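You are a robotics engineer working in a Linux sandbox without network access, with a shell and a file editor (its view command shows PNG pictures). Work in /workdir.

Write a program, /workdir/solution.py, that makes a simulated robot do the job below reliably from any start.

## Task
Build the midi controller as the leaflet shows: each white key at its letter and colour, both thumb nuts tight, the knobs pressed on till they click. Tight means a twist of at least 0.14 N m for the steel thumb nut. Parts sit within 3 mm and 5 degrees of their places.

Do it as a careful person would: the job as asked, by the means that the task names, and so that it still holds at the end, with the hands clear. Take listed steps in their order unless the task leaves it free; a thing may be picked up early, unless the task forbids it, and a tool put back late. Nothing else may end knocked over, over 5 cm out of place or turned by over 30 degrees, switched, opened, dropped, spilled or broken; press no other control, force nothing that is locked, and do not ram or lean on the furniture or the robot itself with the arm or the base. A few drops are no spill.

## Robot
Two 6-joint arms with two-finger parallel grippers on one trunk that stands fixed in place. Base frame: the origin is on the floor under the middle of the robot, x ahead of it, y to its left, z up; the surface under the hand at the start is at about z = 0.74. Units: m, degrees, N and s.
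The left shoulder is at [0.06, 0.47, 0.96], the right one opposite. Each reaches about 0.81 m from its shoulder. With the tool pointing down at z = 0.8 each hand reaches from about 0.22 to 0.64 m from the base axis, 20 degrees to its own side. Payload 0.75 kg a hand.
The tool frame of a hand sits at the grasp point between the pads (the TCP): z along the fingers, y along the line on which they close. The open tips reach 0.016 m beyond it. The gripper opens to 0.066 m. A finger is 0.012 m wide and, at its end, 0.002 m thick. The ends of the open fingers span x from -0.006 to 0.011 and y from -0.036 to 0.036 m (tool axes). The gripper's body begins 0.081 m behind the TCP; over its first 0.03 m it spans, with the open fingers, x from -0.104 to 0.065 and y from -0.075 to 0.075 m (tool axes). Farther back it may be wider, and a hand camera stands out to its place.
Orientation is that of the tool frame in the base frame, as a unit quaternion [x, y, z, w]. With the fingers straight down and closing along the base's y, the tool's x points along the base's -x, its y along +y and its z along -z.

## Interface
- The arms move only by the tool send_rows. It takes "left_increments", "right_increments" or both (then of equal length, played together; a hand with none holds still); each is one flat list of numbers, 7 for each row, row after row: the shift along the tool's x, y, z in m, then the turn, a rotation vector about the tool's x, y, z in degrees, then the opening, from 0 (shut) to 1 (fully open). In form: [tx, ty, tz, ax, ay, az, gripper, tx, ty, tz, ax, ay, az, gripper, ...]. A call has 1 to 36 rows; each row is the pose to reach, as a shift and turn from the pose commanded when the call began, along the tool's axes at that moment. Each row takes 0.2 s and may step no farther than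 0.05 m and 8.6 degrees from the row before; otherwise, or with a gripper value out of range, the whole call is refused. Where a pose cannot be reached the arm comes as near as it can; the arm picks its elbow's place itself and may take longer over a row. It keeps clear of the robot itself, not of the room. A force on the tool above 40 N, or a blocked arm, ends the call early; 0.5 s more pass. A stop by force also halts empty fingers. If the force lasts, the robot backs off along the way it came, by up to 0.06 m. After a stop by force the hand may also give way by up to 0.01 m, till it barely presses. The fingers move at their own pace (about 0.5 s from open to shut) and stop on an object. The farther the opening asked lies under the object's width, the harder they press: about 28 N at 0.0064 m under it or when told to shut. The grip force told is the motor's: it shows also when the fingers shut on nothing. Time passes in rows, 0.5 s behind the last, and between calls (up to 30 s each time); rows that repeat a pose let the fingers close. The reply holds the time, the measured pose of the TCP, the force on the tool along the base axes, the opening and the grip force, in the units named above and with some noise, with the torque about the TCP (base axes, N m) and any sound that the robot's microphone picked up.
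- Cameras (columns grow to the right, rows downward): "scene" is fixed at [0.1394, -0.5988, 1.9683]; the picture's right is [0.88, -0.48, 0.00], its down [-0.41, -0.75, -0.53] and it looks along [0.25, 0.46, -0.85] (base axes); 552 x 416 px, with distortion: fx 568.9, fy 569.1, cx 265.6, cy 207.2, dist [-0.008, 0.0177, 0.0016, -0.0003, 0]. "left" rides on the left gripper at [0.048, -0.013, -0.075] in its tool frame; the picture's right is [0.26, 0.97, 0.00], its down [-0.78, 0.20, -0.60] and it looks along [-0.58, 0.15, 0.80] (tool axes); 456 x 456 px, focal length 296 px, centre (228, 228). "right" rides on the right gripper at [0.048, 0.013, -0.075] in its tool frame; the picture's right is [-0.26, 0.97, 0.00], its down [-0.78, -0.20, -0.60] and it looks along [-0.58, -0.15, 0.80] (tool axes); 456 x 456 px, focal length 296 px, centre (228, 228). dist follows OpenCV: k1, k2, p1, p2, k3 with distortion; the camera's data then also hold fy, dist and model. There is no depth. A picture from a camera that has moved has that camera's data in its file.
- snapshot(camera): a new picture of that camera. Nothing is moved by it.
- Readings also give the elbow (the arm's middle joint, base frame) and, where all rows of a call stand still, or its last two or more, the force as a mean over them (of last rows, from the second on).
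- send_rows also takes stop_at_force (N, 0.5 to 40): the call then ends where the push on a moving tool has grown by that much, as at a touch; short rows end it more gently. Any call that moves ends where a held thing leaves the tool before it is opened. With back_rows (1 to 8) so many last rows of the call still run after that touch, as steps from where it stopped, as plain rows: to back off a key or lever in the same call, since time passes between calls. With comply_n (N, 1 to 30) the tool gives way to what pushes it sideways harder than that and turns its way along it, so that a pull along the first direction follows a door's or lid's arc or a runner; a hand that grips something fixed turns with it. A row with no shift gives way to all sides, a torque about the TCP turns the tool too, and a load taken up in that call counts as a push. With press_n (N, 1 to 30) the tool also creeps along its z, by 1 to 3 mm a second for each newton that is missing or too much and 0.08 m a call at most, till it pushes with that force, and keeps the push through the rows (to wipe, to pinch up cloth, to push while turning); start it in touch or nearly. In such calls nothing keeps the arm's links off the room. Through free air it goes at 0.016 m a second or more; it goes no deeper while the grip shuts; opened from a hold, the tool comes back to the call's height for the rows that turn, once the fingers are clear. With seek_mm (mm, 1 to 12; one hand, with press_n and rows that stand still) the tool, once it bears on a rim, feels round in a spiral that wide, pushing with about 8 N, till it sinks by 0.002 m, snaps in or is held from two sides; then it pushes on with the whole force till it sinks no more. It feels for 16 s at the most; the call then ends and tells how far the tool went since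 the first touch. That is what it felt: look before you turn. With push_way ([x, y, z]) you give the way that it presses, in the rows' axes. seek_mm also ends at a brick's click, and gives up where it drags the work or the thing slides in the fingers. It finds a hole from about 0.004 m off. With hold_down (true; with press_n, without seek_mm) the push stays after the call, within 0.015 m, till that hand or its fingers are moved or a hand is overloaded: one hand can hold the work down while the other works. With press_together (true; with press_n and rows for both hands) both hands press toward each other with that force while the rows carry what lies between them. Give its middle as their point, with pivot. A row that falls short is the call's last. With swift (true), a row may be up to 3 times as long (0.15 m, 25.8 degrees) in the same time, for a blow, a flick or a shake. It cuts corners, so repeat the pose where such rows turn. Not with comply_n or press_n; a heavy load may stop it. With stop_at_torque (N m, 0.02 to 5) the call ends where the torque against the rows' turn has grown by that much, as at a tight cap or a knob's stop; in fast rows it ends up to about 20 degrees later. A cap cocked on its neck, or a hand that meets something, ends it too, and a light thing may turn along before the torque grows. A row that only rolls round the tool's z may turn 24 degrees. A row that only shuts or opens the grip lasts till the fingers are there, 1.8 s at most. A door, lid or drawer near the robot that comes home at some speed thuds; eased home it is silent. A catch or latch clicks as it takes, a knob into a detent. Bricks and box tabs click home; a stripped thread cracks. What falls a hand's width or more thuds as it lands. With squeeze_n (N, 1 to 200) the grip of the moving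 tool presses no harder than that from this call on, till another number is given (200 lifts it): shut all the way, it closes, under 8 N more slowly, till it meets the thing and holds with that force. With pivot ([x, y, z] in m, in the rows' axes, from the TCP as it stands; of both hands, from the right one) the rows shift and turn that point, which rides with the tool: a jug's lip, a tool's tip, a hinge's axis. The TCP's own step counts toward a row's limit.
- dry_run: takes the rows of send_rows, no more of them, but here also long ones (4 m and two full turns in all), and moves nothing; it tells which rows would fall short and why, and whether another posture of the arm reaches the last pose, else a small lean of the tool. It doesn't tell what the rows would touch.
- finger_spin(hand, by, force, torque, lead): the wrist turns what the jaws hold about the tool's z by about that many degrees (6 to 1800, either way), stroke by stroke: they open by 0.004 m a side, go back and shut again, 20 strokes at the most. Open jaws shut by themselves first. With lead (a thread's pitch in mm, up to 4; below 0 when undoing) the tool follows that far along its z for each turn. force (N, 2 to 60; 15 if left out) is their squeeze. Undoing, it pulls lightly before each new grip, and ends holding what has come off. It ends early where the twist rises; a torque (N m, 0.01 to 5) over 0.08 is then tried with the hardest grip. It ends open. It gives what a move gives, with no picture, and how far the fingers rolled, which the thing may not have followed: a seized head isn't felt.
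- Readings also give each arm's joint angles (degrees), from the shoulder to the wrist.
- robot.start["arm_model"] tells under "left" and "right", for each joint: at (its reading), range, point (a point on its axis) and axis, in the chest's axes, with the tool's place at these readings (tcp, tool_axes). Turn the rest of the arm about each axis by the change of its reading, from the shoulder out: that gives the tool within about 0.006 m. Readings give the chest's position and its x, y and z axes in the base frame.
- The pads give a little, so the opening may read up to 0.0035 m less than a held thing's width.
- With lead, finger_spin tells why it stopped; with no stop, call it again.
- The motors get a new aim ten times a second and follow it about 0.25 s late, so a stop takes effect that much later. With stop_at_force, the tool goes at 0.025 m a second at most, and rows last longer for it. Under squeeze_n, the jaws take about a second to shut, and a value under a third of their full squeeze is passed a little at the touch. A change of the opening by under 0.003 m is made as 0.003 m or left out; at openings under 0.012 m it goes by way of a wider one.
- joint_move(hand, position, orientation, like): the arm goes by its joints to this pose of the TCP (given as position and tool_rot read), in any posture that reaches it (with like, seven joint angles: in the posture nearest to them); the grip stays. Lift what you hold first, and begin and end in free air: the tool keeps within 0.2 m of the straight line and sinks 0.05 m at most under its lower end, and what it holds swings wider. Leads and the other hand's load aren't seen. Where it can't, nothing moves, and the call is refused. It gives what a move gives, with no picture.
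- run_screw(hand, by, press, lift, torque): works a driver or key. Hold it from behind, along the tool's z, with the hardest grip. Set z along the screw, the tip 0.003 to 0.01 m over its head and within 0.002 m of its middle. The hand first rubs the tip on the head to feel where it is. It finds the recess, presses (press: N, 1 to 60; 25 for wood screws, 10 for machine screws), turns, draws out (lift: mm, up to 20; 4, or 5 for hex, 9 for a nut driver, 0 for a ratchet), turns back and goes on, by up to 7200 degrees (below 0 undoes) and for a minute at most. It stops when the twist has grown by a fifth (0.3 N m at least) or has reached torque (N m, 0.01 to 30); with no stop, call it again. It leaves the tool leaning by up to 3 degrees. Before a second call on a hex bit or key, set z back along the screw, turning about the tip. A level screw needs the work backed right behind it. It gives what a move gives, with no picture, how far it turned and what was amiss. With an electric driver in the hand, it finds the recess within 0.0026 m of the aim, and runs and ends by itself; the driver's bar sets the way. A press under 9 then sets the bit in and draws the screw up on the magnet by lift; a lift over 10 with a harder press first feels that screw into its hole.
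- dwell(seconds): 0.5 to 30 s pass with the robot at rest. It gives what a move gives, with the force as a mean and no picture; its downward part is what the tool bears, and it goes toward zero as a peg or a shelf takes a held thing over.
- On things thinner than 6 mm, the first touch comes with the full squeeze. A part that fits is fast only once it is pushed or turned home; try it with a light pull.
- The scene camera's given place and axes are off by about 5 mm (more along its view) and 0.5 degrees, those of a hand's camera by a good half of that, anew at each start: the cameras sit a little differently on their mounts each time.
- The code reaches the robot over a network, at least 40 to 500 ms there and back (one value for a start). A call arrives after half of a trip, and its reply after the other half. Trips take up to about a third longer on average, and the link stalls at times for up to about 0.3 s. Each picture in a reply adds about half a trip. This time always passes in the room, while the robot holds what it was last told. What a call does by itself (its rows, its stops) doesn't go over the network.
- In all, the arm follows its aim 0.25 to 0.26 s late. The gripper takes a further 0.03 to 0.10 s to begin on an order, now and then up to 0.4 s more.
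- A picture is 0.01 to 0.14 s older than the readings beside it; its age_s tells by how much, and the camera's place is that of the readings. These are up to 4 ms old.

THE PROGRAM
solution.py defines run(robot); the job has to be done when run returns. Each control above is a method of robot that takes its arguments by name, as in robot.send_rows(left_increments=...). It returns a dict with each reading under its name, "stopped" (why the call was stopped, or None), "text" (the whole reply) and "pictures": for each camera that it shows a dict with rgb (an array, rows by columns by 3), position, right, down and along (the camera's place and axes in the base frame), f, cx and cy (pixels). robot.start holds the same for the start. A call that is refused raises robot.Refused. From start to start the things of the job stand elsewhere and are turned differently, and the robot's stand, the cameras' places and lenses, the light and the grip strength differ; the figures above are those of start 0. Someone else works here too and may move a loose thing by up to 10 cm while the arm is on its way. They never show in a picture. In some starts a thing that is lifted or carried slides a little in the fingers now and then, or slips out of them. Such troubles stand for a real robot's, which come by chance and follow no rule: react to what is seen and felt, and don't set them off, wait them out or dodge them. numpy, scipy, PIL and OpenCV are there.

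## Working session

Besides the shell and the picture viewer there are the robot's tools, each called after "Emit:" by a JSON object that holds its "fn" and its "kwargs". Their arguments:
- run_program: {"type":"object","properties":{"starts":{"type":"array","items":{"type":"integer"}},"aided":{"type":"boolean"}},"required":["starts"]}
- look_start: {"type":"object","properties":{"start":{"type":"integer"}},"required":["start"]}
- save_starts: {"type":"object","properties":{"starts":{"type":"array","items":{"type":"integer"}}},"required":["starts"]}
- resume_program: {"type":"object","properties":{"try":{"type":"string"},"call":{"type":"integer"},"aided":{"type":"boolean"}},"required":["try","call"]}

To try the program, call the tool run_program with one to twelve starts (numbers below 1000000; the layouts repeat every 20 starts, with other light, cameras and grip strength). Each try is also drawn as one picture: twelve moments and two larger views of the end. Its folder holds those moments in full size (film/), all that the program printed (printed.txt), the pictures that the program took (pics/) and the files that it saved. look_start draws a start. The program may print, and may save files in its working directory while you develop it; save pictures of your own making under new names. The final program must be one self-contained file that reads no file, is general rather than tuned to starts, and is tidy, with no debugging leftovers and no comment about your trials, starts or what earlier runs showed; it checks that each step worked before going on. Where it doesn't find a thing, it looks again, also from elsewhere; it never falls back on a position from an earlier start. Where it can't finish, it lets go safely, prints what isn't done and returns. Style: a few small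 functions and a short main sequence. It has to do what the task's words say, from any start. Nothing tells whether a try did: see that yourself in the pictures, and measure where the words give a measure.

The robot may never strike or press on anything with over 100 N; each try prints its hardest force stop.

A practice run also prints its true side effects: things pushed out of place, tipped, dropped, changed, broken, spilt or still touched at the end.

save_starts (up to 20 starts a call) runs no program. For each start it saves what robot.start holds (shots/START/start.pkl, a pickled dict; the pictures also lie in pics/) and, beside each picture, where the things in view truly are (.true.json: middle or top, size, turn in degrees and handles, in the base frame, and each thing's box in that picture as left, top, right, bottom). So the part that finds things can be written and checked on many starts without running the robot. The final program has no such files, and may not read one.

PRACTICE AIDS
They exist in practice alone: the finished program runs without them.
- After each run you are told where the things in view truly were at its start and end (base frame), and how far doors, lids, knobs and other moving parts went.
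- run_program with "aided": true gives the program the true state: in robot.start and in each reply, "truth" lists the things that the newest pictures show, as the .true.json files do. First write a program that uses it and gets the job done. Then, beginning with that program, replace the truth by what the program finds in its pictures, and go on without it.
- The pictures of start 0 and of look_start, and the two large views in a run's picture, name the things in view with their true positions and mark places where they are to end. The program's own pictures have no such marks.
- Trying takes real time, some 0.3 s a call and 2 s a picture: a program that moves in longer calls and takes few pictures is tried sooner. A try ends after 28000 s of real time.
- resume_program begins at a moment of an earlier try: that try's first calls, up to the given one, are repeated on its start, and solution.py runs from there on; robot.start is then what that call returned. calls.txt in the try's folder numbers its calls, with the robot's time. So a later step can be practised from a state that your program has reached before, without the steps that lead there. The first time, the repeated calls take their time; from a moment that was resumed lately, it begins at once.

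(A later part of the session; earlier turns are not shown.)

```bash
cd /workdir; cat src/f_find.py
```

```text
# ---------------------------------------------------------------- finding things

# Hues against the mat: log(red / green) and log(blue / green).
HUES = {'mat': (0, 0), 'grey': (0.12, 0.11), 'wood': (0.32, -0.29), 'cheek': (0.38, -0.05), 'felt': (1.3, 0.15),
        'blue': (-0.16, 0.32), 'orange': (0.72, -1.05), 'green': (-0.7, -0.6)}
CELL = 2.0
GRID = np.dstack(np.meshgrid(np.arange(180, 800, CELL), np.arange(-700, 700, CELL), indexing='ij'))


def tint(view):
    """The picture as two hues and a brightness, all against the mat's colour."""
    if view.tints is None:
        logs = np.log((cv2.GaussianBlur(view.rgb, (0, 0), 1.0) + 4) / (view.arm.mat_colour + 4))
        view.tints = np.dstack([logs[..., 0] - logs[..., 1], logs[..., 2] - logs[..., 1], logs.mean(2)]).astype(np.float32)
        view.tints[(view.smooth.min(2) > 200) & (view.smooth.max(2) > 240), :2] = HUES['grey']  # overexposed
    return view.tints


def colour_masks(tints):
    nearest = norm(tints[..., None, :2] - np.array(list(HUES.values()), np.float32)).argmin(-1)
    masks = {name: nearest == k for k, name in enumerate(HUES)}
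    masks['bare'] = masks['mat'] | masks['wood'] | masks['cheek']
    masks['mat'] = masks['mat'] & (tints[..., 2] > -0.7)
    masks['white'] = masks['grey'] & (tints[..., 2] > 0.2)
    masks['dark'] = masks['grey'] & (tints[..., 2] < 0.1) | (tints[..., 2] < -0.85)
    masks['black'] = masks['dark'] | masks['grey'] & (tints[..., 2] < 0.85)
    masks['strip'] = masks['grey'] & (tints[..., 2] > -0.4) | masks['green']
    masks['table'] = (masks['wood'] | masks['cheek']) & (tints[..., 2] > -0.7)
    masks['steel'] = masks['grey'] & (tints[..., 2] > -1.1)
    masks['orange'] = masks['orange'] | (tints[..., 0] > 0.45) & (tints[..., 1] < -0.45)
    return masks


def floor_plan(views, z):
    """Colour masks of the table from above at height z, each spot from the view that shows it most steeply."""
    points = lifted(GRID.reshape(-1, 2), z)
    tints, best = np.zeros((len(points), 3), np.float32), np.full(len(points), 0.55)
    for view in views:
        steep = unit(view.camera[:3, 3] - points)[:, 2] * view.shows(points)
        uv = pixel(apply(inv(view.camera), points)).reshape(GRID.shape)
        better = steep > best
        tints[better], best[better] = view.colours(uv, tint(view)).reshape(-1, 3)[better], steep[better]
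    seen = (best > 0.55).reshape(GRID.shape[:2])
    return {name: mask & seen for name, mask in colour_masks(tints.reshape(seen.shape + (3,))).items()} | {'seen': seen}


def stencil(length, width, yaw):
    r = int(np.hypot(length, width) / 2 / CELL) + 6
    x, y = np.meshgrid(*[np.arange(-r, r + 1) * CELL] * 2, indexing='ij')
    c, s = np.cos(np.radians(yaw)), np.sin(np.radians(yaw))
    return np.maximum(abs(c * x + s * y) - length / 2, abs(c * y - s * x) - width / 2)


def bars(mask, clutter, length, width, count):
    """Level poses of the patches in mask that look most like a bar of that size without clutter round it, best first."""
    best, angle = np.zeros(mask.shape, np.float32), np.zeros(mask.shape)
    for yaw in np.arange(0, 180, np.clip(600 / length, 4, 45)):
        outside = stencil(length, width, yaw)
        core, rim = outside <= 0, (outside > 5) & (outside < 12)
        score = cv2.filter2D(mask.astype(np.float32), -1, core / core.sum()) - cv2.filter2D(clutter.astype(np.float32), -1, rim / rim.sum())
        angle[score > best] = yaw
        best = np.maximum(best, score)
    found = []
    while len(found) < count and best.max() > 0.2:
        i = np.unravel_index(best.argmax(), best.shape)
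        found.append(shift(*GRID[i]) @ turn('z', angle[i]))
        local = abs((GRID - GRID[i]) @ found[-1][:2, :2])
        best[(local[..., 0] < 0.6 * length + 4) & (local[..., 1] < 0.6 * width + 6)] = 0
    return found


def best_views(views, points, others, count):
    """The views that show these points best: whole, near and from above."""
    def worth(view):
        to = view.camera[:3, 3] - points.mean(0)
        return view.shows(points, others).mean() ** 2 * (0.3 + unit(to)[2]) / norm(to)
    near = [(worth(view), k) for k, view in enumerate(views) if norm(view.camera[:3, 3] - points.mean(0)) < 480]
    return [views[k] for value, k in sorted(near, reverse=True)[:count] if value > 0.25 * max(near)[0] > 0]


def tints_at(views, points, others):
    found = [view.colours(pixel(apply(inv(view.camera), points))[None], tint(view))[0][view.shows(points, others)] for view in views]
    return np.vstack(found)


def backdrop(view, points):
    """The spots of the table that the view shows behind these points."""
    eye = view.camera[:3, 3]
    return eye + (points - eye) * (eye[2] - TABLE_Z) / (eye[2] - points[:, 2:])


def stands_out(part, T, views, others):
    """How well the part at T is set off by bare table round it, from 0 to 1, as far as the table shows there."""
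    around = np.vstack([tints_at([view], backdrop(view, apply(T, part.halo)), [*others, (part.shape, T)]) for view in views])
    if len(around) < 0.15 * len(part.halo) * len(views):
        return 1
    return np.interp(colour_masks(around)['bare'].mean(), (0, 0.45, 0.85, 0.98), (0, 0.7, 0.75, 1))


def colour_match(part, T, views, others):
    """How well the colours agree with the part at T, from 0 to 1; a white key's label has to be its own."""
    tints = tints_at(views, apply(T, part.inside), others)
    if not len(tints):
        return 0
    masks = colour_masks(tints)
    match = min(1, masks['grey' if part.kind == 'white' else part.colour].mean() / {'nut': 0.4, 'knob': 0.5, 'black': 0.6}.get(part.kind, 0.75))
    if part.kind == 'black':
        match *= masks['felt'].mean() < 0.02
    if part.kind == 'strip':
        board = tints_at(views, apply(T, [(x, y, 2) for x in range(-85, 86, 10) for y in (-8.7, 8.7)]), others)
        match *= len(board) and np.mean(board[:, 0] < -0.15) > 0.3
    if part.kind == 'white':
        match *= np.interp(np.percentile(tints[:, 2], 75), (-0.5, 0.2), (0, 1))
        label = tints_at(views, apply(T, [(x, y, 15) for x in (-61, -58, -55) for y in (-4.4, 4.4)]), others) if T[2, 2] > 0.7 else ()
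        if len(label) > 2:
            hue = unit(np.median(label[:, :2], 0) - HUES['grey'])
            match *= 1 if hue @ unit(np.subtract(WHITE_KEYS[part.name[:-4]][1], HUES['grey'])) > 0.87 else 0.3
    return match


def refine(part, views, T, others, span=8, swing=8):
    """Fits the part near T. The result's score tells how surely it is there."""
    views = best_views(views, apply(T, part.inside), others, 3)
    if not views:
        return Fit(T)
    T = slide(views[0], part.shape, T, span, 0.1 if part.round else swing, others)
    found = fit(views, part.shape, T, T, (8, 8, 8, 12, 6 + 6 * part.round, 8), others, (7, 4, 3, 2))
    shown = max(view.shows(apply(found.T, part.inside), others).mean() for view in views)
    found.score = found.share * min(1, found.count / 40, shown / 0.5) * colour_match(part, found.T, views, others) * stands_out(part, found.T, views, others)
    return found


def resting(part, rest, ground):
    """The part turned by rest, with its middle over the origin and its lowest point at height ground."""
    return shift(*-apply(rest, part.middle)[:2], ground - apply(rest, part.corners)[:, 2].min()) @ rest


def propped(part, spot, rest, support):
    """The part turned by rest over a level spot, sloping lengthwise as it would come to lie on these heights."""
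    lying = resting(part, rest, 0)
    length, width, _ = np.ptp(apply(lying, part.corners), axis=0)
    under = np.array([(x, y, 0) for x in np.arange(2 - length / 2, length / 2 - 1, CELL) for y in (-0.2 * width, 0.2 * width)])
    tops = support[tuple(cells(apply(spot, under)).T)]
    height, _, slope = min(((tops + under[:, 0] * np.tan(np.radians(a))).max(), abs(a), a) for a in ((0,) if part.round else range(-30, 31, 2)))
    return shift(z=height) @ spot @ turn('y', slope) @ lying


def spot_under(part, T):
    return shift(*apply(T, part.middle)[:2]) @ turn('z', heading(T))


def best_of(fits):
    return max(fits, key=lambda found: found.score)


def identify(part, views, spots, others, ground):
    """The best fit of the part at these level spots. An unusual way of lying has to fit clearly better."""
    best, support = Fit(None), np.maximum(np.maximum(ground, TABLE_Z), heights(others))
    for rests, odds in RESTS[part.round]:
        if best.score > 0.85 * odds:
            break
        for spot, rest in itertools.product(spots, rests):
            for yaw in (0,) if part.round and abs(rest[2, 2]) > 0.99 else (0, 180):
                found = refine(part, views, propped(part, spot @ turn('z', yaw), rest, support), others)
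                found.score *= odds
                best = best_of([best, found])
    return best


def patches(part, mask, clutter, count):
    length, width, _ = np.ptp(part.corners, axis=0) * {'nut': 0.7, 'white': (1, 0.75, 1), 'strip': (1, 0.75, 1)}.get(part.kind, (1, 1.1, 1))
    return bars(mask, clutter, length, width, count)


def search(part, views, plan, others, ground):
    """The best fit of the part on the table. Behind the mat, among the things that are no part of the kit, it has to fit better."""
    vacant = heights(others, 3) == 0
    mask = plan[part.colour] & vacant & (cv2.dilate(ground, np.ones((5, 5))) > 0)
    clutter = ~plan['bare'] & vacant & ((ground > 0) | ~plan['dark'])
    back = apply(inv(others[0][1]), lifted(GRID.reshape(-1, 2), MAT_Z))[:, 0].reshape(ground.shape) > 170
    best = Fit(None)
    for zone, odds in ((~back, 1), (back, 0.7)):
        if best.score < 0.85 * odds:
            found = identify(part, views, patches(part, mask & zone, clutter, 10 if part.kind == 'white' else 6), others, ground)
            found.score *= odds
            best = best_of([best, found])
    return best


def changes(view, case, before, case_before):
    """Where on and beside the case the view differs from an earlier one that was taken from the same place."""
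    points = apply(inv(case), lifted(GRID.reshape(-1, 2), MAT_Z + 35))
    shown, tints = (abs(points[:, :2] + (5, 0)) < (115, 145)).all(1), []
    for v, T in ((view, case), (before, case_before)):
        shown &= v.shows(apply(T, points))
        tints.append(v.colours(pixel(apply(inv(v.camera) @ T, points)).reshape(GRID.shape), tint(v)))
    now, then, near = *tints, np.ones((3, 3), np.uint8)
    now = now - np.median((now - then).reshape(-1, 3)[shown], axis=0)
    beyond = np.maximum(np.maximum(now - cv2.dilate(then, near), cv2.erode(then, near) - now), 0)
    changed = shown.reshape(GRID.shape[:2]) & (norm(beyond) > 0.15)
    return cv2.morphologyEx(changed.astype(np.uint8), cv2.MORPH_CLOSE, np.ones((5, 5), np.uint8)) > 0


def cells(points):
    return np.clip(((points[..., :2] - GRID[0, 0]) / CELL).round().astype(int), 0, np.array(GRID.shape[:2]) - 1)


def heights(things, margin=0):
    """The tops of these (shape, pose) pairs on the plan's grid; zero where there is none."""
    top = np.zeros(GRID.shape[:2], np.float32)
    blocks = [apply(T, corners) for shape, T in things for corners in shape.corners]
    for corners in sorted(blocks, key=lambda corners: corners[:, 2].max()):
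        hull = cv2.convexHull(cells(corners)[:, ::-1].astype(np.int32))
        cv2.fillConvexPoly(top, hull, float(corners[:, 2].max()))
        if margin:
            cv2.polylines(top, [hull], True, float(corners[:, 2].max()), int(2 * margin / CELL))
    return top


def ground_plan(views):
    """Heights of the table and the mat on the plan's grid; zero where there is no table."""
    def solid(name, z):
        return cv2.morphologyEx(floor_plan(views, z)[name].astype(np.uint8), cv2.MORPH_OPEN, np.ones((5, 5), np.uint8))
    labels, stats = cv2.connectedComponentsWithStats(cv2.dilate(solid('mat', MAT_Z), np.ones((3, 3), np.uint8)))[1:3]
    large = np.isin(labels, 1 + np.flatnonzero(stats[1:, cv2.CC_STAT_AREA] > 0.2 * stats[1:, cv2.CC_STAT_AREA].max()))
    box = cv2.boxPoints(cv2.minAreaRect(np.argwhere(large)[:, ::-1].astype(np.int32))).round().astype(np.int32)
    mat = cv2.fillConvexPoly(np.zeros(large.shape, np.uint8), box, 1)
    table = cv2.morphologyEx(solid('table', TABLE_Z) | mat, cv2.MORPH_CLOSE, np.ones((21, 21), np.uint8))
    return np.where(mat, MAT_Z, table * TABLE_Z).astype(np.float32)


def spot_case(view, shape=CASE):
    """Finds the case in one picture by a wooden cheek, wherever it stands and however the camera is off."""
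    def attempt(T, depth):
        T = pose(at=depth * unit(T[:3, 3] - view.camera[:3, 3])) @ T
        return fit([view], shape, slide(view, shape, T, 26, 9), T, (30, 30, 25, 8, 8, 8), (), (14, 8, 5, 3, 2))
    cheek, fits = floor_plan([view], MAT_Z + 32)['cheek'], [Fit(None)]
    starts = [shift(z=MAT_Z) @ bar @ turn('z', yaw) @ shift(4.5, STUD_Y * side)
              for bar in bars(cheek, cheek, 165, 26, 3) for yaw in (0, 180) for side in (-1, 1)]
    for _ in range(3):
        for depth, T in itertools.product((0, 35, -30), starts):
            fits.append(attempt(T, depth))
            if fits[-1].share > 0.75 and fits[-1].count > 150:
                return fits[-1]
        fits = sorted((found for found in fits if found.count > 150), key=lambda found: -found.share)
        starts = [found.T @ shift(y=y) for found in fits[:3] for y in (0, -PITCH, PITCH)]
    return fits[0] if fits and fits[0].share > 0.66 else None


# ---------------------------------------------------------------- calibration


def solve_errors(arm, sightings, case):
    def misses(error):
        base, mount, zero = arm.corrections(error)
        return np.r_[np.hstack([weight @ gap(seen, inv(base @ forward(arm.side, q + zero) @ mount) @ case)
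                                for q, seen, weight in sightings]), error / ERROR_SPREAD]
    solved = least_squares(misses, np.zeros(18), loss='soft_l1', f_scale=2, x_scale=ERROR_SPREAD)
    arm.base, arm.mount, arm.zero = arm.corrections(solved.x)
    arm.error = solved.x  # DEV
    return np.sqrt(np.mean(solved.fun ** 2))


def sighting(view, found):
    spread = np.linalg.inv(found.info + 1e-3 * np.eye(6)) + np.diag([0.1, 0.1, 0.1, 0.03, 0.03, 0.03]) ** 2
    return view.q, inv(view.camera) @ found.T, np.linalg.cholesky(np.linalg.inv(spread)).T


def mat_colour(view, case):
    """The mat's colour: its brightness beside the case, and its hue as it follows from the case's grey hinge bed."""
    def median(points):
        return np.median(view.colours(pixel(apply(inv(view.camera) @ case, points))[None])[0][view.shows(apply(case, points))], axis=0)
    ring = median(lifted([(x, y) for x in range(-115, 111, 10) for y in range(-135, 136, 10) if abs(x + 5) > 95 or abs(y) > 130], 0))
    bed = (median(lifted([(54, y) for y in range(-85, 86, 2)], 19.4)) + 4) / np.exp([HUES['grey'][0], 0, HUES['grey'][1]])
    return bed / bed.mean() * (ring.mean() + 4) - 4


def first_sight(arm):
    for x, y in ((510, 30), (510, -100), (510, 200), (380, 30), (510, 380), (380, 250)):
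        poses = viewpoints(arm, (x, -y * SIGN[arm.side], MAT_Z), 340, MAT_Z + 150, rolls=(0,))
        if poses:
            arm.travel(min(poses, key=lambda p: p[0])[1], MAT_Z + 150)
            view = arm.look()
            found = spot_case(view)
            if found:
                return view, found
    raise Stuck('the case is not to be seen')


def calibrate(arm, case=None):
    """Looks at the case with the wrist in many postures and solves for the arm's errors. Returns the case's pose."""
    view, found = first_sight(arm)
    if case is None:
        case = shift(*found.T[:2, 3], MAT_Z) @ turn('z', heading(found.T))
    sightings, colours = [sighting(view, found)], []
    solve_errors(arm, sightings, case)
    for k, roll in enumerate((0, 35, 70, 105, 60, 10, -35, -70, -110, -150, -175, -190)):
        poses = viewpoints(arm, case[:3, 3] + (0, 0, 20), (250, 215)[k % 2], MAT_Z + 100, rolls=(-roll * SIGN[arm.side],))
        if not poses:
            continue
        arm.travel(min(poses, key=lambda p: p[0] / 100 + p[1][:2, 2] @ (np.cos(2.4 * k), np.sin(2.4 * k)))[1], MAT_Z + 100)
        view = arm.look()
        found = fit([view], CASE, slide(view, CASE, case, 20 if len(sightings) < 5 else 8, 4), case, (20, 20, 20, 4, 4, 4), (), (12, 6, 3, 2))
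        if found.share < 0.65:
            found = spot_case(view) or found
        log(k, arm.q.round(), round(found.share, 2), int(found.count), gap(case, found.T).round(1))  # DEV
        if found.share > 0.65 and found.count > 150:
            sightings.append(sighting(view, found))
            colours.append(mat_colour(view, found.T))
            misfit = solve_errors(arm, sightings[len(sightings) > 3:], case)
    log('calibrated', len(sightings), round(misfit, 2), arm.error.round(1))  # DEV
    arm.mat_colour, arm.calibrated = np.nanmedian(colours, 0), True
    return case


def look_down(arm, target, distance=280, aside=0):
    """A picture of target, if the arm can take one: from as straight above as it gets, or leaning aside by this slope."""
    floor = MAT_Z + 0.7 * distance - 60
    poses = [T for _, T in viewpoints(arm, target, distance, floor, (0,))]
    if not poses:
        return []
    eye = target + distance * unit((0, aside, 1))
    arm.grip = 0 if arm.held else FULL_OPENING
    arm.travel(min(poses, key=lambda T: 57 * norm((T @ arm.mount)[:3, 3] - eye) / distance + max(0, T[0, 3] - 520)), max(floor, MAT_Z + 85))
    return [arm.look()]


def sweep(arm, home, offset):
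    """Pictures of the arm's half of the table."""
    spots = [(x, y) for x, way in ((30, 1), (-110, -1), (-240, 1)) for y in (20, 230, 440)[::way]]
    return [view for x, y in spots for view in look_down(arm, home[:3, 3] + (x + offset, -(y + 1.5 * offset) * SIGN[arm.side], 0))]
```

```bash
cd /workdir; cat src/g_bench.py src/h_plan.py
```

```text
# ---------------------------------------------------------------- what is known of the table


class Bench:
    def __init__(self, robot):
        self.robot, self.arms, self.parts = robot, [Arm(robot, side) for side in SIGN], kit()
        self.case = self.home = self.ground = self.before = None
        self.bare, self.offsets = np.zeros(GRID.shape[:2], bool), itertools.cycle((0, 25, -25))

    def others(self, part=None):
        """The case with what is in it, then the parts that lie about, all but this part."""
        parts = [p for p in self.parts if p is not part and all(p is not arm.held for arm in self.arms)]
        return [(assembly(tuple(p for p in parts if p.seated)), self.case)] + [(p.shape, p.T) for p in parts if not p.seated and p.T is not None]

    def clear(self, shape, T, part=None, margin=1.0):
        """Whether the shape at T keeps off the ground and off everything but part."""
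        skin = apply(T, shape.skin)
        ground = np.min([self.ground[tuple(cells(skin[:, :2] + doubt).T)] for doubt in circle(0, 0, 10, 4)], axis=0)
        return ((skin[:, 2] > ground + margin).all()
                and not any(shape.touches(other, inv(T) @ at, margin) for other, at in self.others(part)))

    def partner(self, arm):
        return self.arms[1 - self.arms.index(arm)]

    def use(self, arm):
        self.partner(arm).park()
        return arm

    def nearest_arm(self, point):
        return self.use(min(self.arms, key=lambda arm: norm(apply(arm.base, shoulder(arm.side)) - point)))

    def map(self, views):
        """The plan of the table in these views; notes where it is bare."""
        plan = floor_plan(views, MAT_Z + 10)
        bare = np.where(self.ground == MAT_Z, plan['mat'], plan['table'] & (self.ground > 0))
        self.bare = np.where(plan['seen'], bare, self.bare)
        return plan

    def vacate(self, part):
        """Notes as bare the place that the part leaves, unless it lay on something."""
        corners = apply(part.T, part.corners)
        if corners[:, 2].min() < MAT_Z + 4:
            self.bare |= heights([(part.shape, part.T)], 8) > 0


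PADS = shift(2.4, 0, 12)
HELD_SPREAD = np.array([2, 0.4, 2, 0.7, 3, 0.5])


def see_case(bench, views, part=None):
    """Corrects the case's pose by views of it. Returns whether it was there."""
    (shape, T), *others = bench.others(part)
    view = views[-1]
    if part is not None and part.T is not None:
        others.append((part.shape, view.tool @ view.arm.in_hand if part is view.arm.held else part.T))
    level, best = shift(*T[:2, 3], MAT_Z) @ turn('z', heading(T)), Fit(None)
    for span in (0, 12):
        if best.share < 0.65:
            start = slide(view, shape, level, span, 4, others) if span else level
            best = max(best, fit(views, shape, start, level, (5, 5, 1.5, 0.4, 0.4, 2), others, (10, 5, 3, 2)), key=lambda f: f.share)
    log('  case', round(best.share, 2), int(best.count), None if best.T is None else (gap(T, best.T), round(best.T[2, 3] - MAT_Z, 1)))  # DEV
    if best.share > 0.42 and best.count > 25:
        bench.case = best.T
    return bench.case is best.T


def locate_case(bench, arm, part=None):
    """Looks for the case from above. Returns the view."""
    for dy in (0, 100, -100):
        for view in look_down(arm, bench.case[:3, 3] + (0, dy, 0), 280):
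            if see_case(bench, [view], part):
                return view
            bench.case = getattr(spot_case(view, bench.others(part)[0][0]), 'T', bench.case)
            if see_case(bench, [view], part):
                return view
    raise Stuck('the case is not to be seen')


def remember(bench, arm):
    """Keeps a picture of the case as it is now, against which a thing that falls on it will show."""
    bench.before = locate_case(bench, arm), bench.case


def see_pin(bench, view, part):
    """Shifts the case so that the stud or shaft for the held part is just where the view shows it."""
    tip, held = bench.case @ part.seat @ shift(z=part.entry), [(part.shape, view.tool @ view.arm.in_hand)]
    fits = [fit([view], PINS[part.kind], tip @ shift(x, y), tip, (2, 2, 0.05, 0.05, 0.05, 0.05), held, (4, 3, 2)) for x, y in circle(0, 0, 1, 4)]
    found = max(fits, key=lambda found: found.share)
    log('  pin', round(found.share, 2), int(found.count), gap(tip, found.T)[:2])  # DEV
    if found.share > 0.5:
        bench.case = pose(at=(found.T - tip)[:3, 3]) @ bench.case


def see_held(view):
    """Corrects the pose of the held part, which the pads leave free to slide and to pivot between them."""
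    arm, best = view.arm, Fit(None)
    if arm.empty():
        raise Mishap(f'the {arm.held.name} is no longer in the fingers')
    for slip in sorted(itertools.product((0, -5, 5), (0, -5, 5), (0, -7, 7)), key=norm):
        start = view.tool @ PADS @ shift(slip[0], 0, slip[1]) @ turn('y', slip[2]) @ inv(PADS) @ arm.gripped
        found = fit([view], arm.held.shape, start, start, HELD_SPREAD, (), (8, 5, 3, 2), inv(arm.gripped) @ PADS)
        found.score = found.share - 0.025 * norm(slip)
        best = max(best, found, key=lambda f: f.score)
        if best.share > 0.62:
            break
    if best.share > 0.4:
        arm.in_hand = inv(view.tool) @ best.T
    moved = gap(PADS, arm.in_hand @ inv(arm.gripped) @ PADS)
    log('  held', round(best.share, 2), int(best.count), moved, 'w', round(arm.opening, 1))  # DEV
    if norm(moved / HELD_SPREAD) > 2:
        arm.gripped = arm.in_hand
    return view.tool @ arm.in_hand


def levelled(part, T):
    """T without the slight roll or lean that a fit leaves in a thing which lies flat."""
    middle = pose(at=apply(T, part.middle))
    if part.round:
        lean = np.degrees(np.arccos(T[2, 2].clip(-1, 1)))
        flat = 90 * round(lean / 90)
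        lean = flat if abs(lean - flat) < 17 else lean
        return middle @ turn('z', np.degrees(np.arctan2(T[1, 2], T[0, 2]))) @ turn('y', lean) @ pose(at=-part.middle)
    now = T[:3, min((1, 2), key=lambda k: abs(T[2, k]))]
    if abs(now[2]) > 0.1:
        return T
    return middle @ pose(Rotation.align_vectors([now * (1, 1, 0)], [now])[0].as_matrix()) @ inv(middle) @ T


def see_part(bench, view, part):
    """Fits the part near where it is thought to be."""
    others = bench.others(part)
    spread = ((6, 6, 2, 3, 2) if part.T[2, 2] > 0.7 else (5, 5, 5, 5, 5)) + (0.01 if part.round else 6,)
    fits = [fit([view], part.shape, T, part.T, spread, others, (8, 4, 3, 2)) for T in (part.T, slide(view, part.shape, part.T, 8, 0.1 if part.round else 6, others))]
    found = max(fits, key=lambda found: found.share)
    found.score = found.share * min(1, found.count / 15) * colour_match(part, found.T, [view], others) * stands_out(part, found.T, [view], others)
    log('  part', part.name, round(found.score, 2), round(found.share, 2), int(found.count), gap(part.T, found.T))  # DEV
    return found


def seat_fit(bench, views, part):
    """Fits the part in its seat or just over it."""
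    seat, others = bench.case @ part.seat, bench.others(part)
    spread = (0.7, 1.5 if part.kind == 'strip' else 0.7, 5, 1.5, 0.5 if part.round else 3, 0.5)
    starts = itertools.product({0, part.proud}, ((8, 5, 3, 2), (3, 2)))
    found = max((fit(views, part.shape, seat @ shift(z=z), seat, spread, others, reaches) for z, reaches in starts), key=lambda found: found.share)
    found.score = found.share * min(1, found.count / 12) * colour_match(part, found.T, views, others)
    log('  seat', part.name, round(found.score, 2), round(found.share, 2), int(found.count), (apply(inv(seat) @ found.T, part.holes) - part.holes).ravel())  # DEV
    return found


def sits(bench, part, found):
    """Whether this fit has the part in its seat."""
    T = inv(bench.case @ part.seat) @ found.T
    miss = apply(T, part.holes) - part.holes
    sure = found.score > {'white': 0.6, 'black': 0.33}.get(part.kind, 0.4)
    return sure and T[2, 2] > 0.98 and abs(miss[:, :2]).max() < 2.2 and miss[:, 2].max() < 3.7 + part.proud


def inspect(bench, arm, part):
    """Makes sure, from near and from above, that the part is in its seat, and keeps a picture of the case as it is now."""
    near = arm.look()
    see_case(bench, [near], part)
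    against_case = inv(bench.case) @ near.camera
    far = locate_case(bench, arm, part)
    near.camera = bench.case @ against_case
    found = seat_fit(bench, [near, far], part)
    [shot(view, [bench.others(part)[0], (part.shape, found.T)], 'in ' + part.name) for view in (near, far)]  # DEV
    if not sits(bench, part, found):
        raise Mishap(f'the {part.name} does not seem to sit right')
    part.T, part.seated, bench.before = found.T, True, (far, bench.case)


def look_closer(bench, part):
    """Looks from two sides at where the part seems to be. Returns whether it is there."""
    middle = apply(part.T, part.middle)
    arm = bench.nearest_arm(middle)
    views = [view for aside in (-0.4, 0.4) for view in look_down(arm, middle, 185, aside)]
    near = len(views) and CASE.touches(part.shape, inv(bench.case) @ part.T, 30) and see_case(bench, views, part)
    others = bench.others(part)
    found = best_of([refine(part, views, part.T, others), identify(part, views, [spot_under(part, part.T)], others, bench.ground)])
    if near:
        seated = seat_fit(bench, views, part)
        part.seated = sits(bench, part, seated) and seated.score > found.score - 0.1 or sits(bench, part, found)
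        found = seated if part.seated else found
    log('closer', part.name, part.seated, round(found.score, 2), found.T[:3, 3], found.T[:3, 2])  # DEV
    [shot(view, [(part.shape, found.T)], 'closer ' + part.name) for view in views]  # DEV
    part.T = levelled(part, found.T) if part.seated or found.score > 0.4 else None
    if part.seated:
        remember(bench, arm)
    return part.T is not None


def find(bench, part):
    """Looks for a part that has got away: in its seat, on the case and on the table round where it was last."""
    part.seated, arm = False, bench.use(bench.before[0].arm)
    arm.grip = FULL_OPENING
    arm.travel(bench.before[0].tool, MAT_Z + 140)
    view = arm.look()
    views = [view if see_case(bench, [view], part) else locate_case(bench, arm, part)]
    changed = changes(views[0], bench.case, *bench.before)
    spots = patches(part, changed, changed, 2)
    if part.T is not None:
        spots.append(spot_under(part, part.T))
        last = spots[-1][:3, 3] + (0, 0, MAT_Z)
        views += [view for dx in (20, -60) for view in look_down(bench.nearest_arm(last), last + (dx, 0, 0))]
    others = bench.others(part)
    fits = [search(part, views, bench.map(views), others, bench.ground), identify(part, views, spots, others, bench.ground), seat_fit(bench, views[:1], part)]
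    log('find', part.name, [(round(f.score, 2), None if f.T is None else f.T[:3, 3].round()) for f in fits], len(spots))  # DEV
    save('find%d' % bench.robot.n, dict(views=[pack(v) for v in views], before=pack(bench.before[0]), case_before=bench.before[1], state=state_of(bench), part=bench.parts.index(part), truth=bench.robot.truth))  # DEV
    for found in sorted(fits, key=lambda found: -found.score):
        part.T = found.T
        if found.score > 0.25 and look_closer(bench, part):
            return
    part.T = None


def spot_all(bench, views):
    """Finds the loose parts in these views: those that have stayed where they were, then the clear ones, then the rest.
    Returns those that need a closer look."""
    plan, doubtful = bench.map(views), []
    loose = sorted((part for part in bench.parts if not part.seated), key=lambda part: -np.ptp(part.corners, axis=0)[0])
    for part in loose:
        if part.T is not None and refine(part, views, part.T, bench.others(part)).score < 0.4:
            part.T = None
    for sure, part in itertools.product((0.55, 0.25), loose):
        if part.T is None:
            found = search(part, views, plan, bench.others(part), bench.ground)
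            log('spot', part.name, round(found.score, 2), None if found.T is None else (found.T[:3, 3], found.T[:3, 2]))  # DEV
            if found.score > sure:
                part.T = levelled(part, found.T)
                if found.score < 0.55 or part.T[2, 2] < 0.9:
                    doubtful.append(part)
    return doubtful


def survey(bench):
    """Looks over the whole table, each time from other places, and more closely at what is in doubt."""
    views, offset = [], next(bench.offsets)
    for arm in bench.arms:
        if not arm.calibrated:
            bench.case = bench.home = calibrate(bench.use(arm), bench.home)
        views += sweep(bench.use(arm), bench.home, offset)
    if bench.ground is None:
        bench.ground = ground_plan(views)
    save('survey%d' % offset, dict(case=bench.case, views=[pack(v) for v in views]))  # DEV
    for part in spot_all(bench, views):
        look_closer(bench, part)


# ---------------------------------------------------------------- choosing grips


def strain(stretches, spare=14):
    """The cost of reaching this far, with so much of the arm's length kept for corrections."""
    return np.where(stretches < FULL_STRETCH - spare, np.maximum(stretches - 545, 0) ** 2 / 1500, np.inf)


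def stance(bench, arm, part, tool, width, T, drop=0, spare=14, rough=False):
    """The best way to have the tool (in the part's frame) on the part at T, or up to drop over it: the cost and the part's pose.
    With rough, the hand may lean against the part's own axes and the fingertips may graze what lies beside it."""
    def cost(S):
        U = T @ S @ tool
        return strain(stretch(arm.side, inv(arm.base) @ U), spare) + 8 * U[2, 1] ** 2 + (arm.joints(U)[5] / 400) ** 2 + 10 * (1 - S[2, 2])
    pads = pose(at=(tool @ PADS)[:3, 3])
    leans = [pads @ turn('x', angle) @ inv(pads) for angle in (-26, -13, 13, 26) if rough and not part.round]
    ways = [(cost(S), T @ S) for S in part.turns + leans if (T @ S @ tool)[2, 2] < -0.55]
    for price, way in sorted(ways, key=lambda way: way[0]):
        if price < 8 and arm.reaches(way @ tool):
            for z in np.arange(0, drop + 0.1, 1.0):
                if bench.clear(hand_shape(round(width + 7)), shift(z=z + 3 * rough) @ way @ tool, part, 1 - 2 * rough):
                    return price + 0.05 * z, shift(z=z) @ way
    return np.inf, None


def holds(bench, part, T, drop=0, rough=False):
    """The cost of each arm and grip that can hold the part at T."""
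    costs = {(arm, grip): stance(bench, arm, part, grip.T, grip.width, T, drop, rough=rough)[0] + grip.cost / 2
             for arm in bench.arms for grip in part.grips}
    return {hold: cost for hold, cost in costs.items() if np.isfinite(cost)}


def free_spots(bench, part, rest):
    """Poses in which the part, turned by rest, would lie on bare, even ground with room round it."""
    taken, (length, width, _) = heights(bench.others(part), 2) > 0, np.ptp(part.corners, axis=0)
    bare = cv2.morphologyEx(bench.bare.astype(np.uint8), cv2.MORPH_CLOSE, np.ones((2, 2), np.uint8)) > 0
    if part.T is not None and apply(part.T, part.corners)[:, 2].min() < MAT_Z + 4:
        bare |= heights([(part.shape, part.T)], 4) > 0
    spots, margin = [], 4 if rest[2, 2] > 0.9 else 25
    for yaw, z in itertools.product(range(0, 360, 15 if not part.round else 360 if rest[2, 2] > 0.9 else 45), (MAT_Z, TABLE_Z)):
        room, foot = stencil(length, width + 8, yaw) < 5, stencil(0.7 * length + 2 * margin, width + 2 * margin, yaw) < 0
        free = cv2.erode((~taken & (bare | (bench.ground < z))).astype(np.uint8), room.astype(np.uint8), borderValue=0)
        free &= cv2.erode((bench.ground == z).astype(np.uint8), foot.astype(np.uint8), borderValue=0)
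        free &= cv2.erode((bench.ground <= z).astype(np.uint8), room.astype(np.uint8))
        lying = turn('z', yaw) @ resting(part, rest, z)
        spots += [shift(x, y) @ lying for x, y in GRID[::4, ::4][free[::4, ::4] > 0]]
    return np.array(spots).reshape(-1, 4, 4)


def reach_costs(part, spots, options):
    """For each spot, what each of the options (arm and grip, with a cost of its own) would cost there, going by reach alone."""
    costs = np.full((len(spots), len(options)), np.inf)
    for k, ((arm, grip), cost) in enumerate(options.items()):
        for tool in (S @ grip.T for S in part.turns):
            if (spots[0] @ tool)[2, 2] < -0.55 and abs(spots[0] @ tool)[2, 1] < 0.2:
                stretches = norm(spots[:, :3] @ tool @ (0, 0, -HAND, 1) - apply(arm.base, shoulder(arm.side)))
                costs[:, k] = np.minimum(costs[:, k], cost + strain(stretches + 2))
    return costs


def stopover(bench, part, stages, liking, rest=np.eye(4)):
    """A free spot that suits one hold of each stage, and the hold of the first stage for it."""
    spots = free_spots(bench, part, rest)
    if not len(spots) or not all(stages):
        return None
    costs = [reach_costs(part, spots, options) for options in stages]
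    total = sum(c.min(1) for c in costs) + liking(spots[:, :3, 3])
    for radius in range(18, 120, 2):
        k = total.argmin()
        if not np.isfinite(total[k]):
            break
        chosen = [next((hold for hold in (list(options)[i] for i in np.argsort(c[k])[:40] if np.isfinite(c[k, i]))
                        if stance(bench, hold[0], part, hold[1].T, hold[1].width + 4, spots[k])[1] is not None), None)
                  for options, c in zip(stages, costs)]
        if all(chosen):
            return *chosen[0], spots[k]
        total[(norm(spots[:, :3, 3] - spots[k, :3, 3]) < radius) & (spots[:, :3, 1] @ spots[k, :3, 1] > 0.93)] = np.inf
    return None


def lay_down(bench, part, takes):
    """A move that lays a round part on its side where a hand can then stand it up."""
    onward = {(arm, grip): grip.cost for arm in bench.arms for grip in part.grips if grip.upright}
    return stopover(bench, part, [takes, onward], lambda at: norm(at[:, :2] - (370, 0)) / 100, turn('y', 90))


def meeting(bench, giver, part, tool, width):
    """A pose of the part in the air where the other hand can take it by its top from the giver, and that hand's grip."""
    taker = bench.partner(giver)
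    for grip in sorted((grip for grip in part.grips if grip.upright), key=lambda grip: abs(grip.T[:3, 2] @ tool[:3, 2]) + grip.cost / 4):
        other, a, b = grip.T, tool[:3, 2], grip.T[:3, 2]
        if abs(a @ b) < 0.45 and not hand_shape(round(width)).touches(hand_shape(round(grip.width + 7)), inv(tool) @ other, 7):
            turned = pose(Rotation.align_vectors([(0, 0, -1), (0, SIGN[giver.side], 0)], [a + b, a - b])[0].as_matrix())
            T = shift(350, 0, MAT_Z + 100) @ turned @ pose(at=-(tool + other)[:3, 3] / 2)
            T = shift(z=max(0, MAT_Z + 75 - apply(T, part.corners)[:, 2].min())) @ T
            if giver.reaches(T @ tool, 10) and taker.reaches(T @ other, 10):
                return T, other, grip.width
    return None


def best_move(bench, part, takes, puts):
    for slack in ({'black': 1, 'nut': 1, 'knob': 1}.get(part.kind, 2), np.inf):
        good = {hold: cost for hold, cost in puts.items() if cost < min(puts.values()) + slack}
        direct = [hold for hold in takes if hold in good]
        if direct:
            return *min(direct, key=lambda hold: takes[hold] + good[hold]), 'seat'
        move = stopover(bench, part, [takes, good], lambda at: norm(at - bench.case[:3, 3]) / 200)
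        if move:
            return move
    if part.round:
        return lay_down(bench, part, takes)
    return next(((arm, grip, 'hand') for arm, grip in sorted(takes, key=takes.get) if meeting(bench, arm, part, grip.T, grip.width)), None)


def plan_move(bench, part):
    """The next move on the part's way to its seat: the arm, the grip and the goal, which is the seat, a spot on the table
    where it changes grips, or the other hand."""
    puts = {hold: cost for hold, cost in holds(bench, part, bench.case @ part.seat, part.drop).items() if hold[1].upright}
    if not puts:
        raise Mishap(f'the place of the {part.name} is out of reach')
    return best_move(bench, part, holds(bench, part, part.T), puts) or best_move(bench, part, holds(bench, part, part.T, rough=True), puts)


def plan_aside(bench, part, case):
    """The move that takes the part to one side of the table, if possible to where it is handy for the case at that pose."""
    def liking(at):
        return abs(abs(at[:, 1]) - 370) / 40 + abs(at[:, 0] - 420) / 100
    takes = holds(bench, part, part.T) or holds(bench, part, part.T, rough=True)
    return stopover(bench, part, [takes, holds(bench, part, case @ part.seat)], liking) or stopover(bench, part, [takes], liking)
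```

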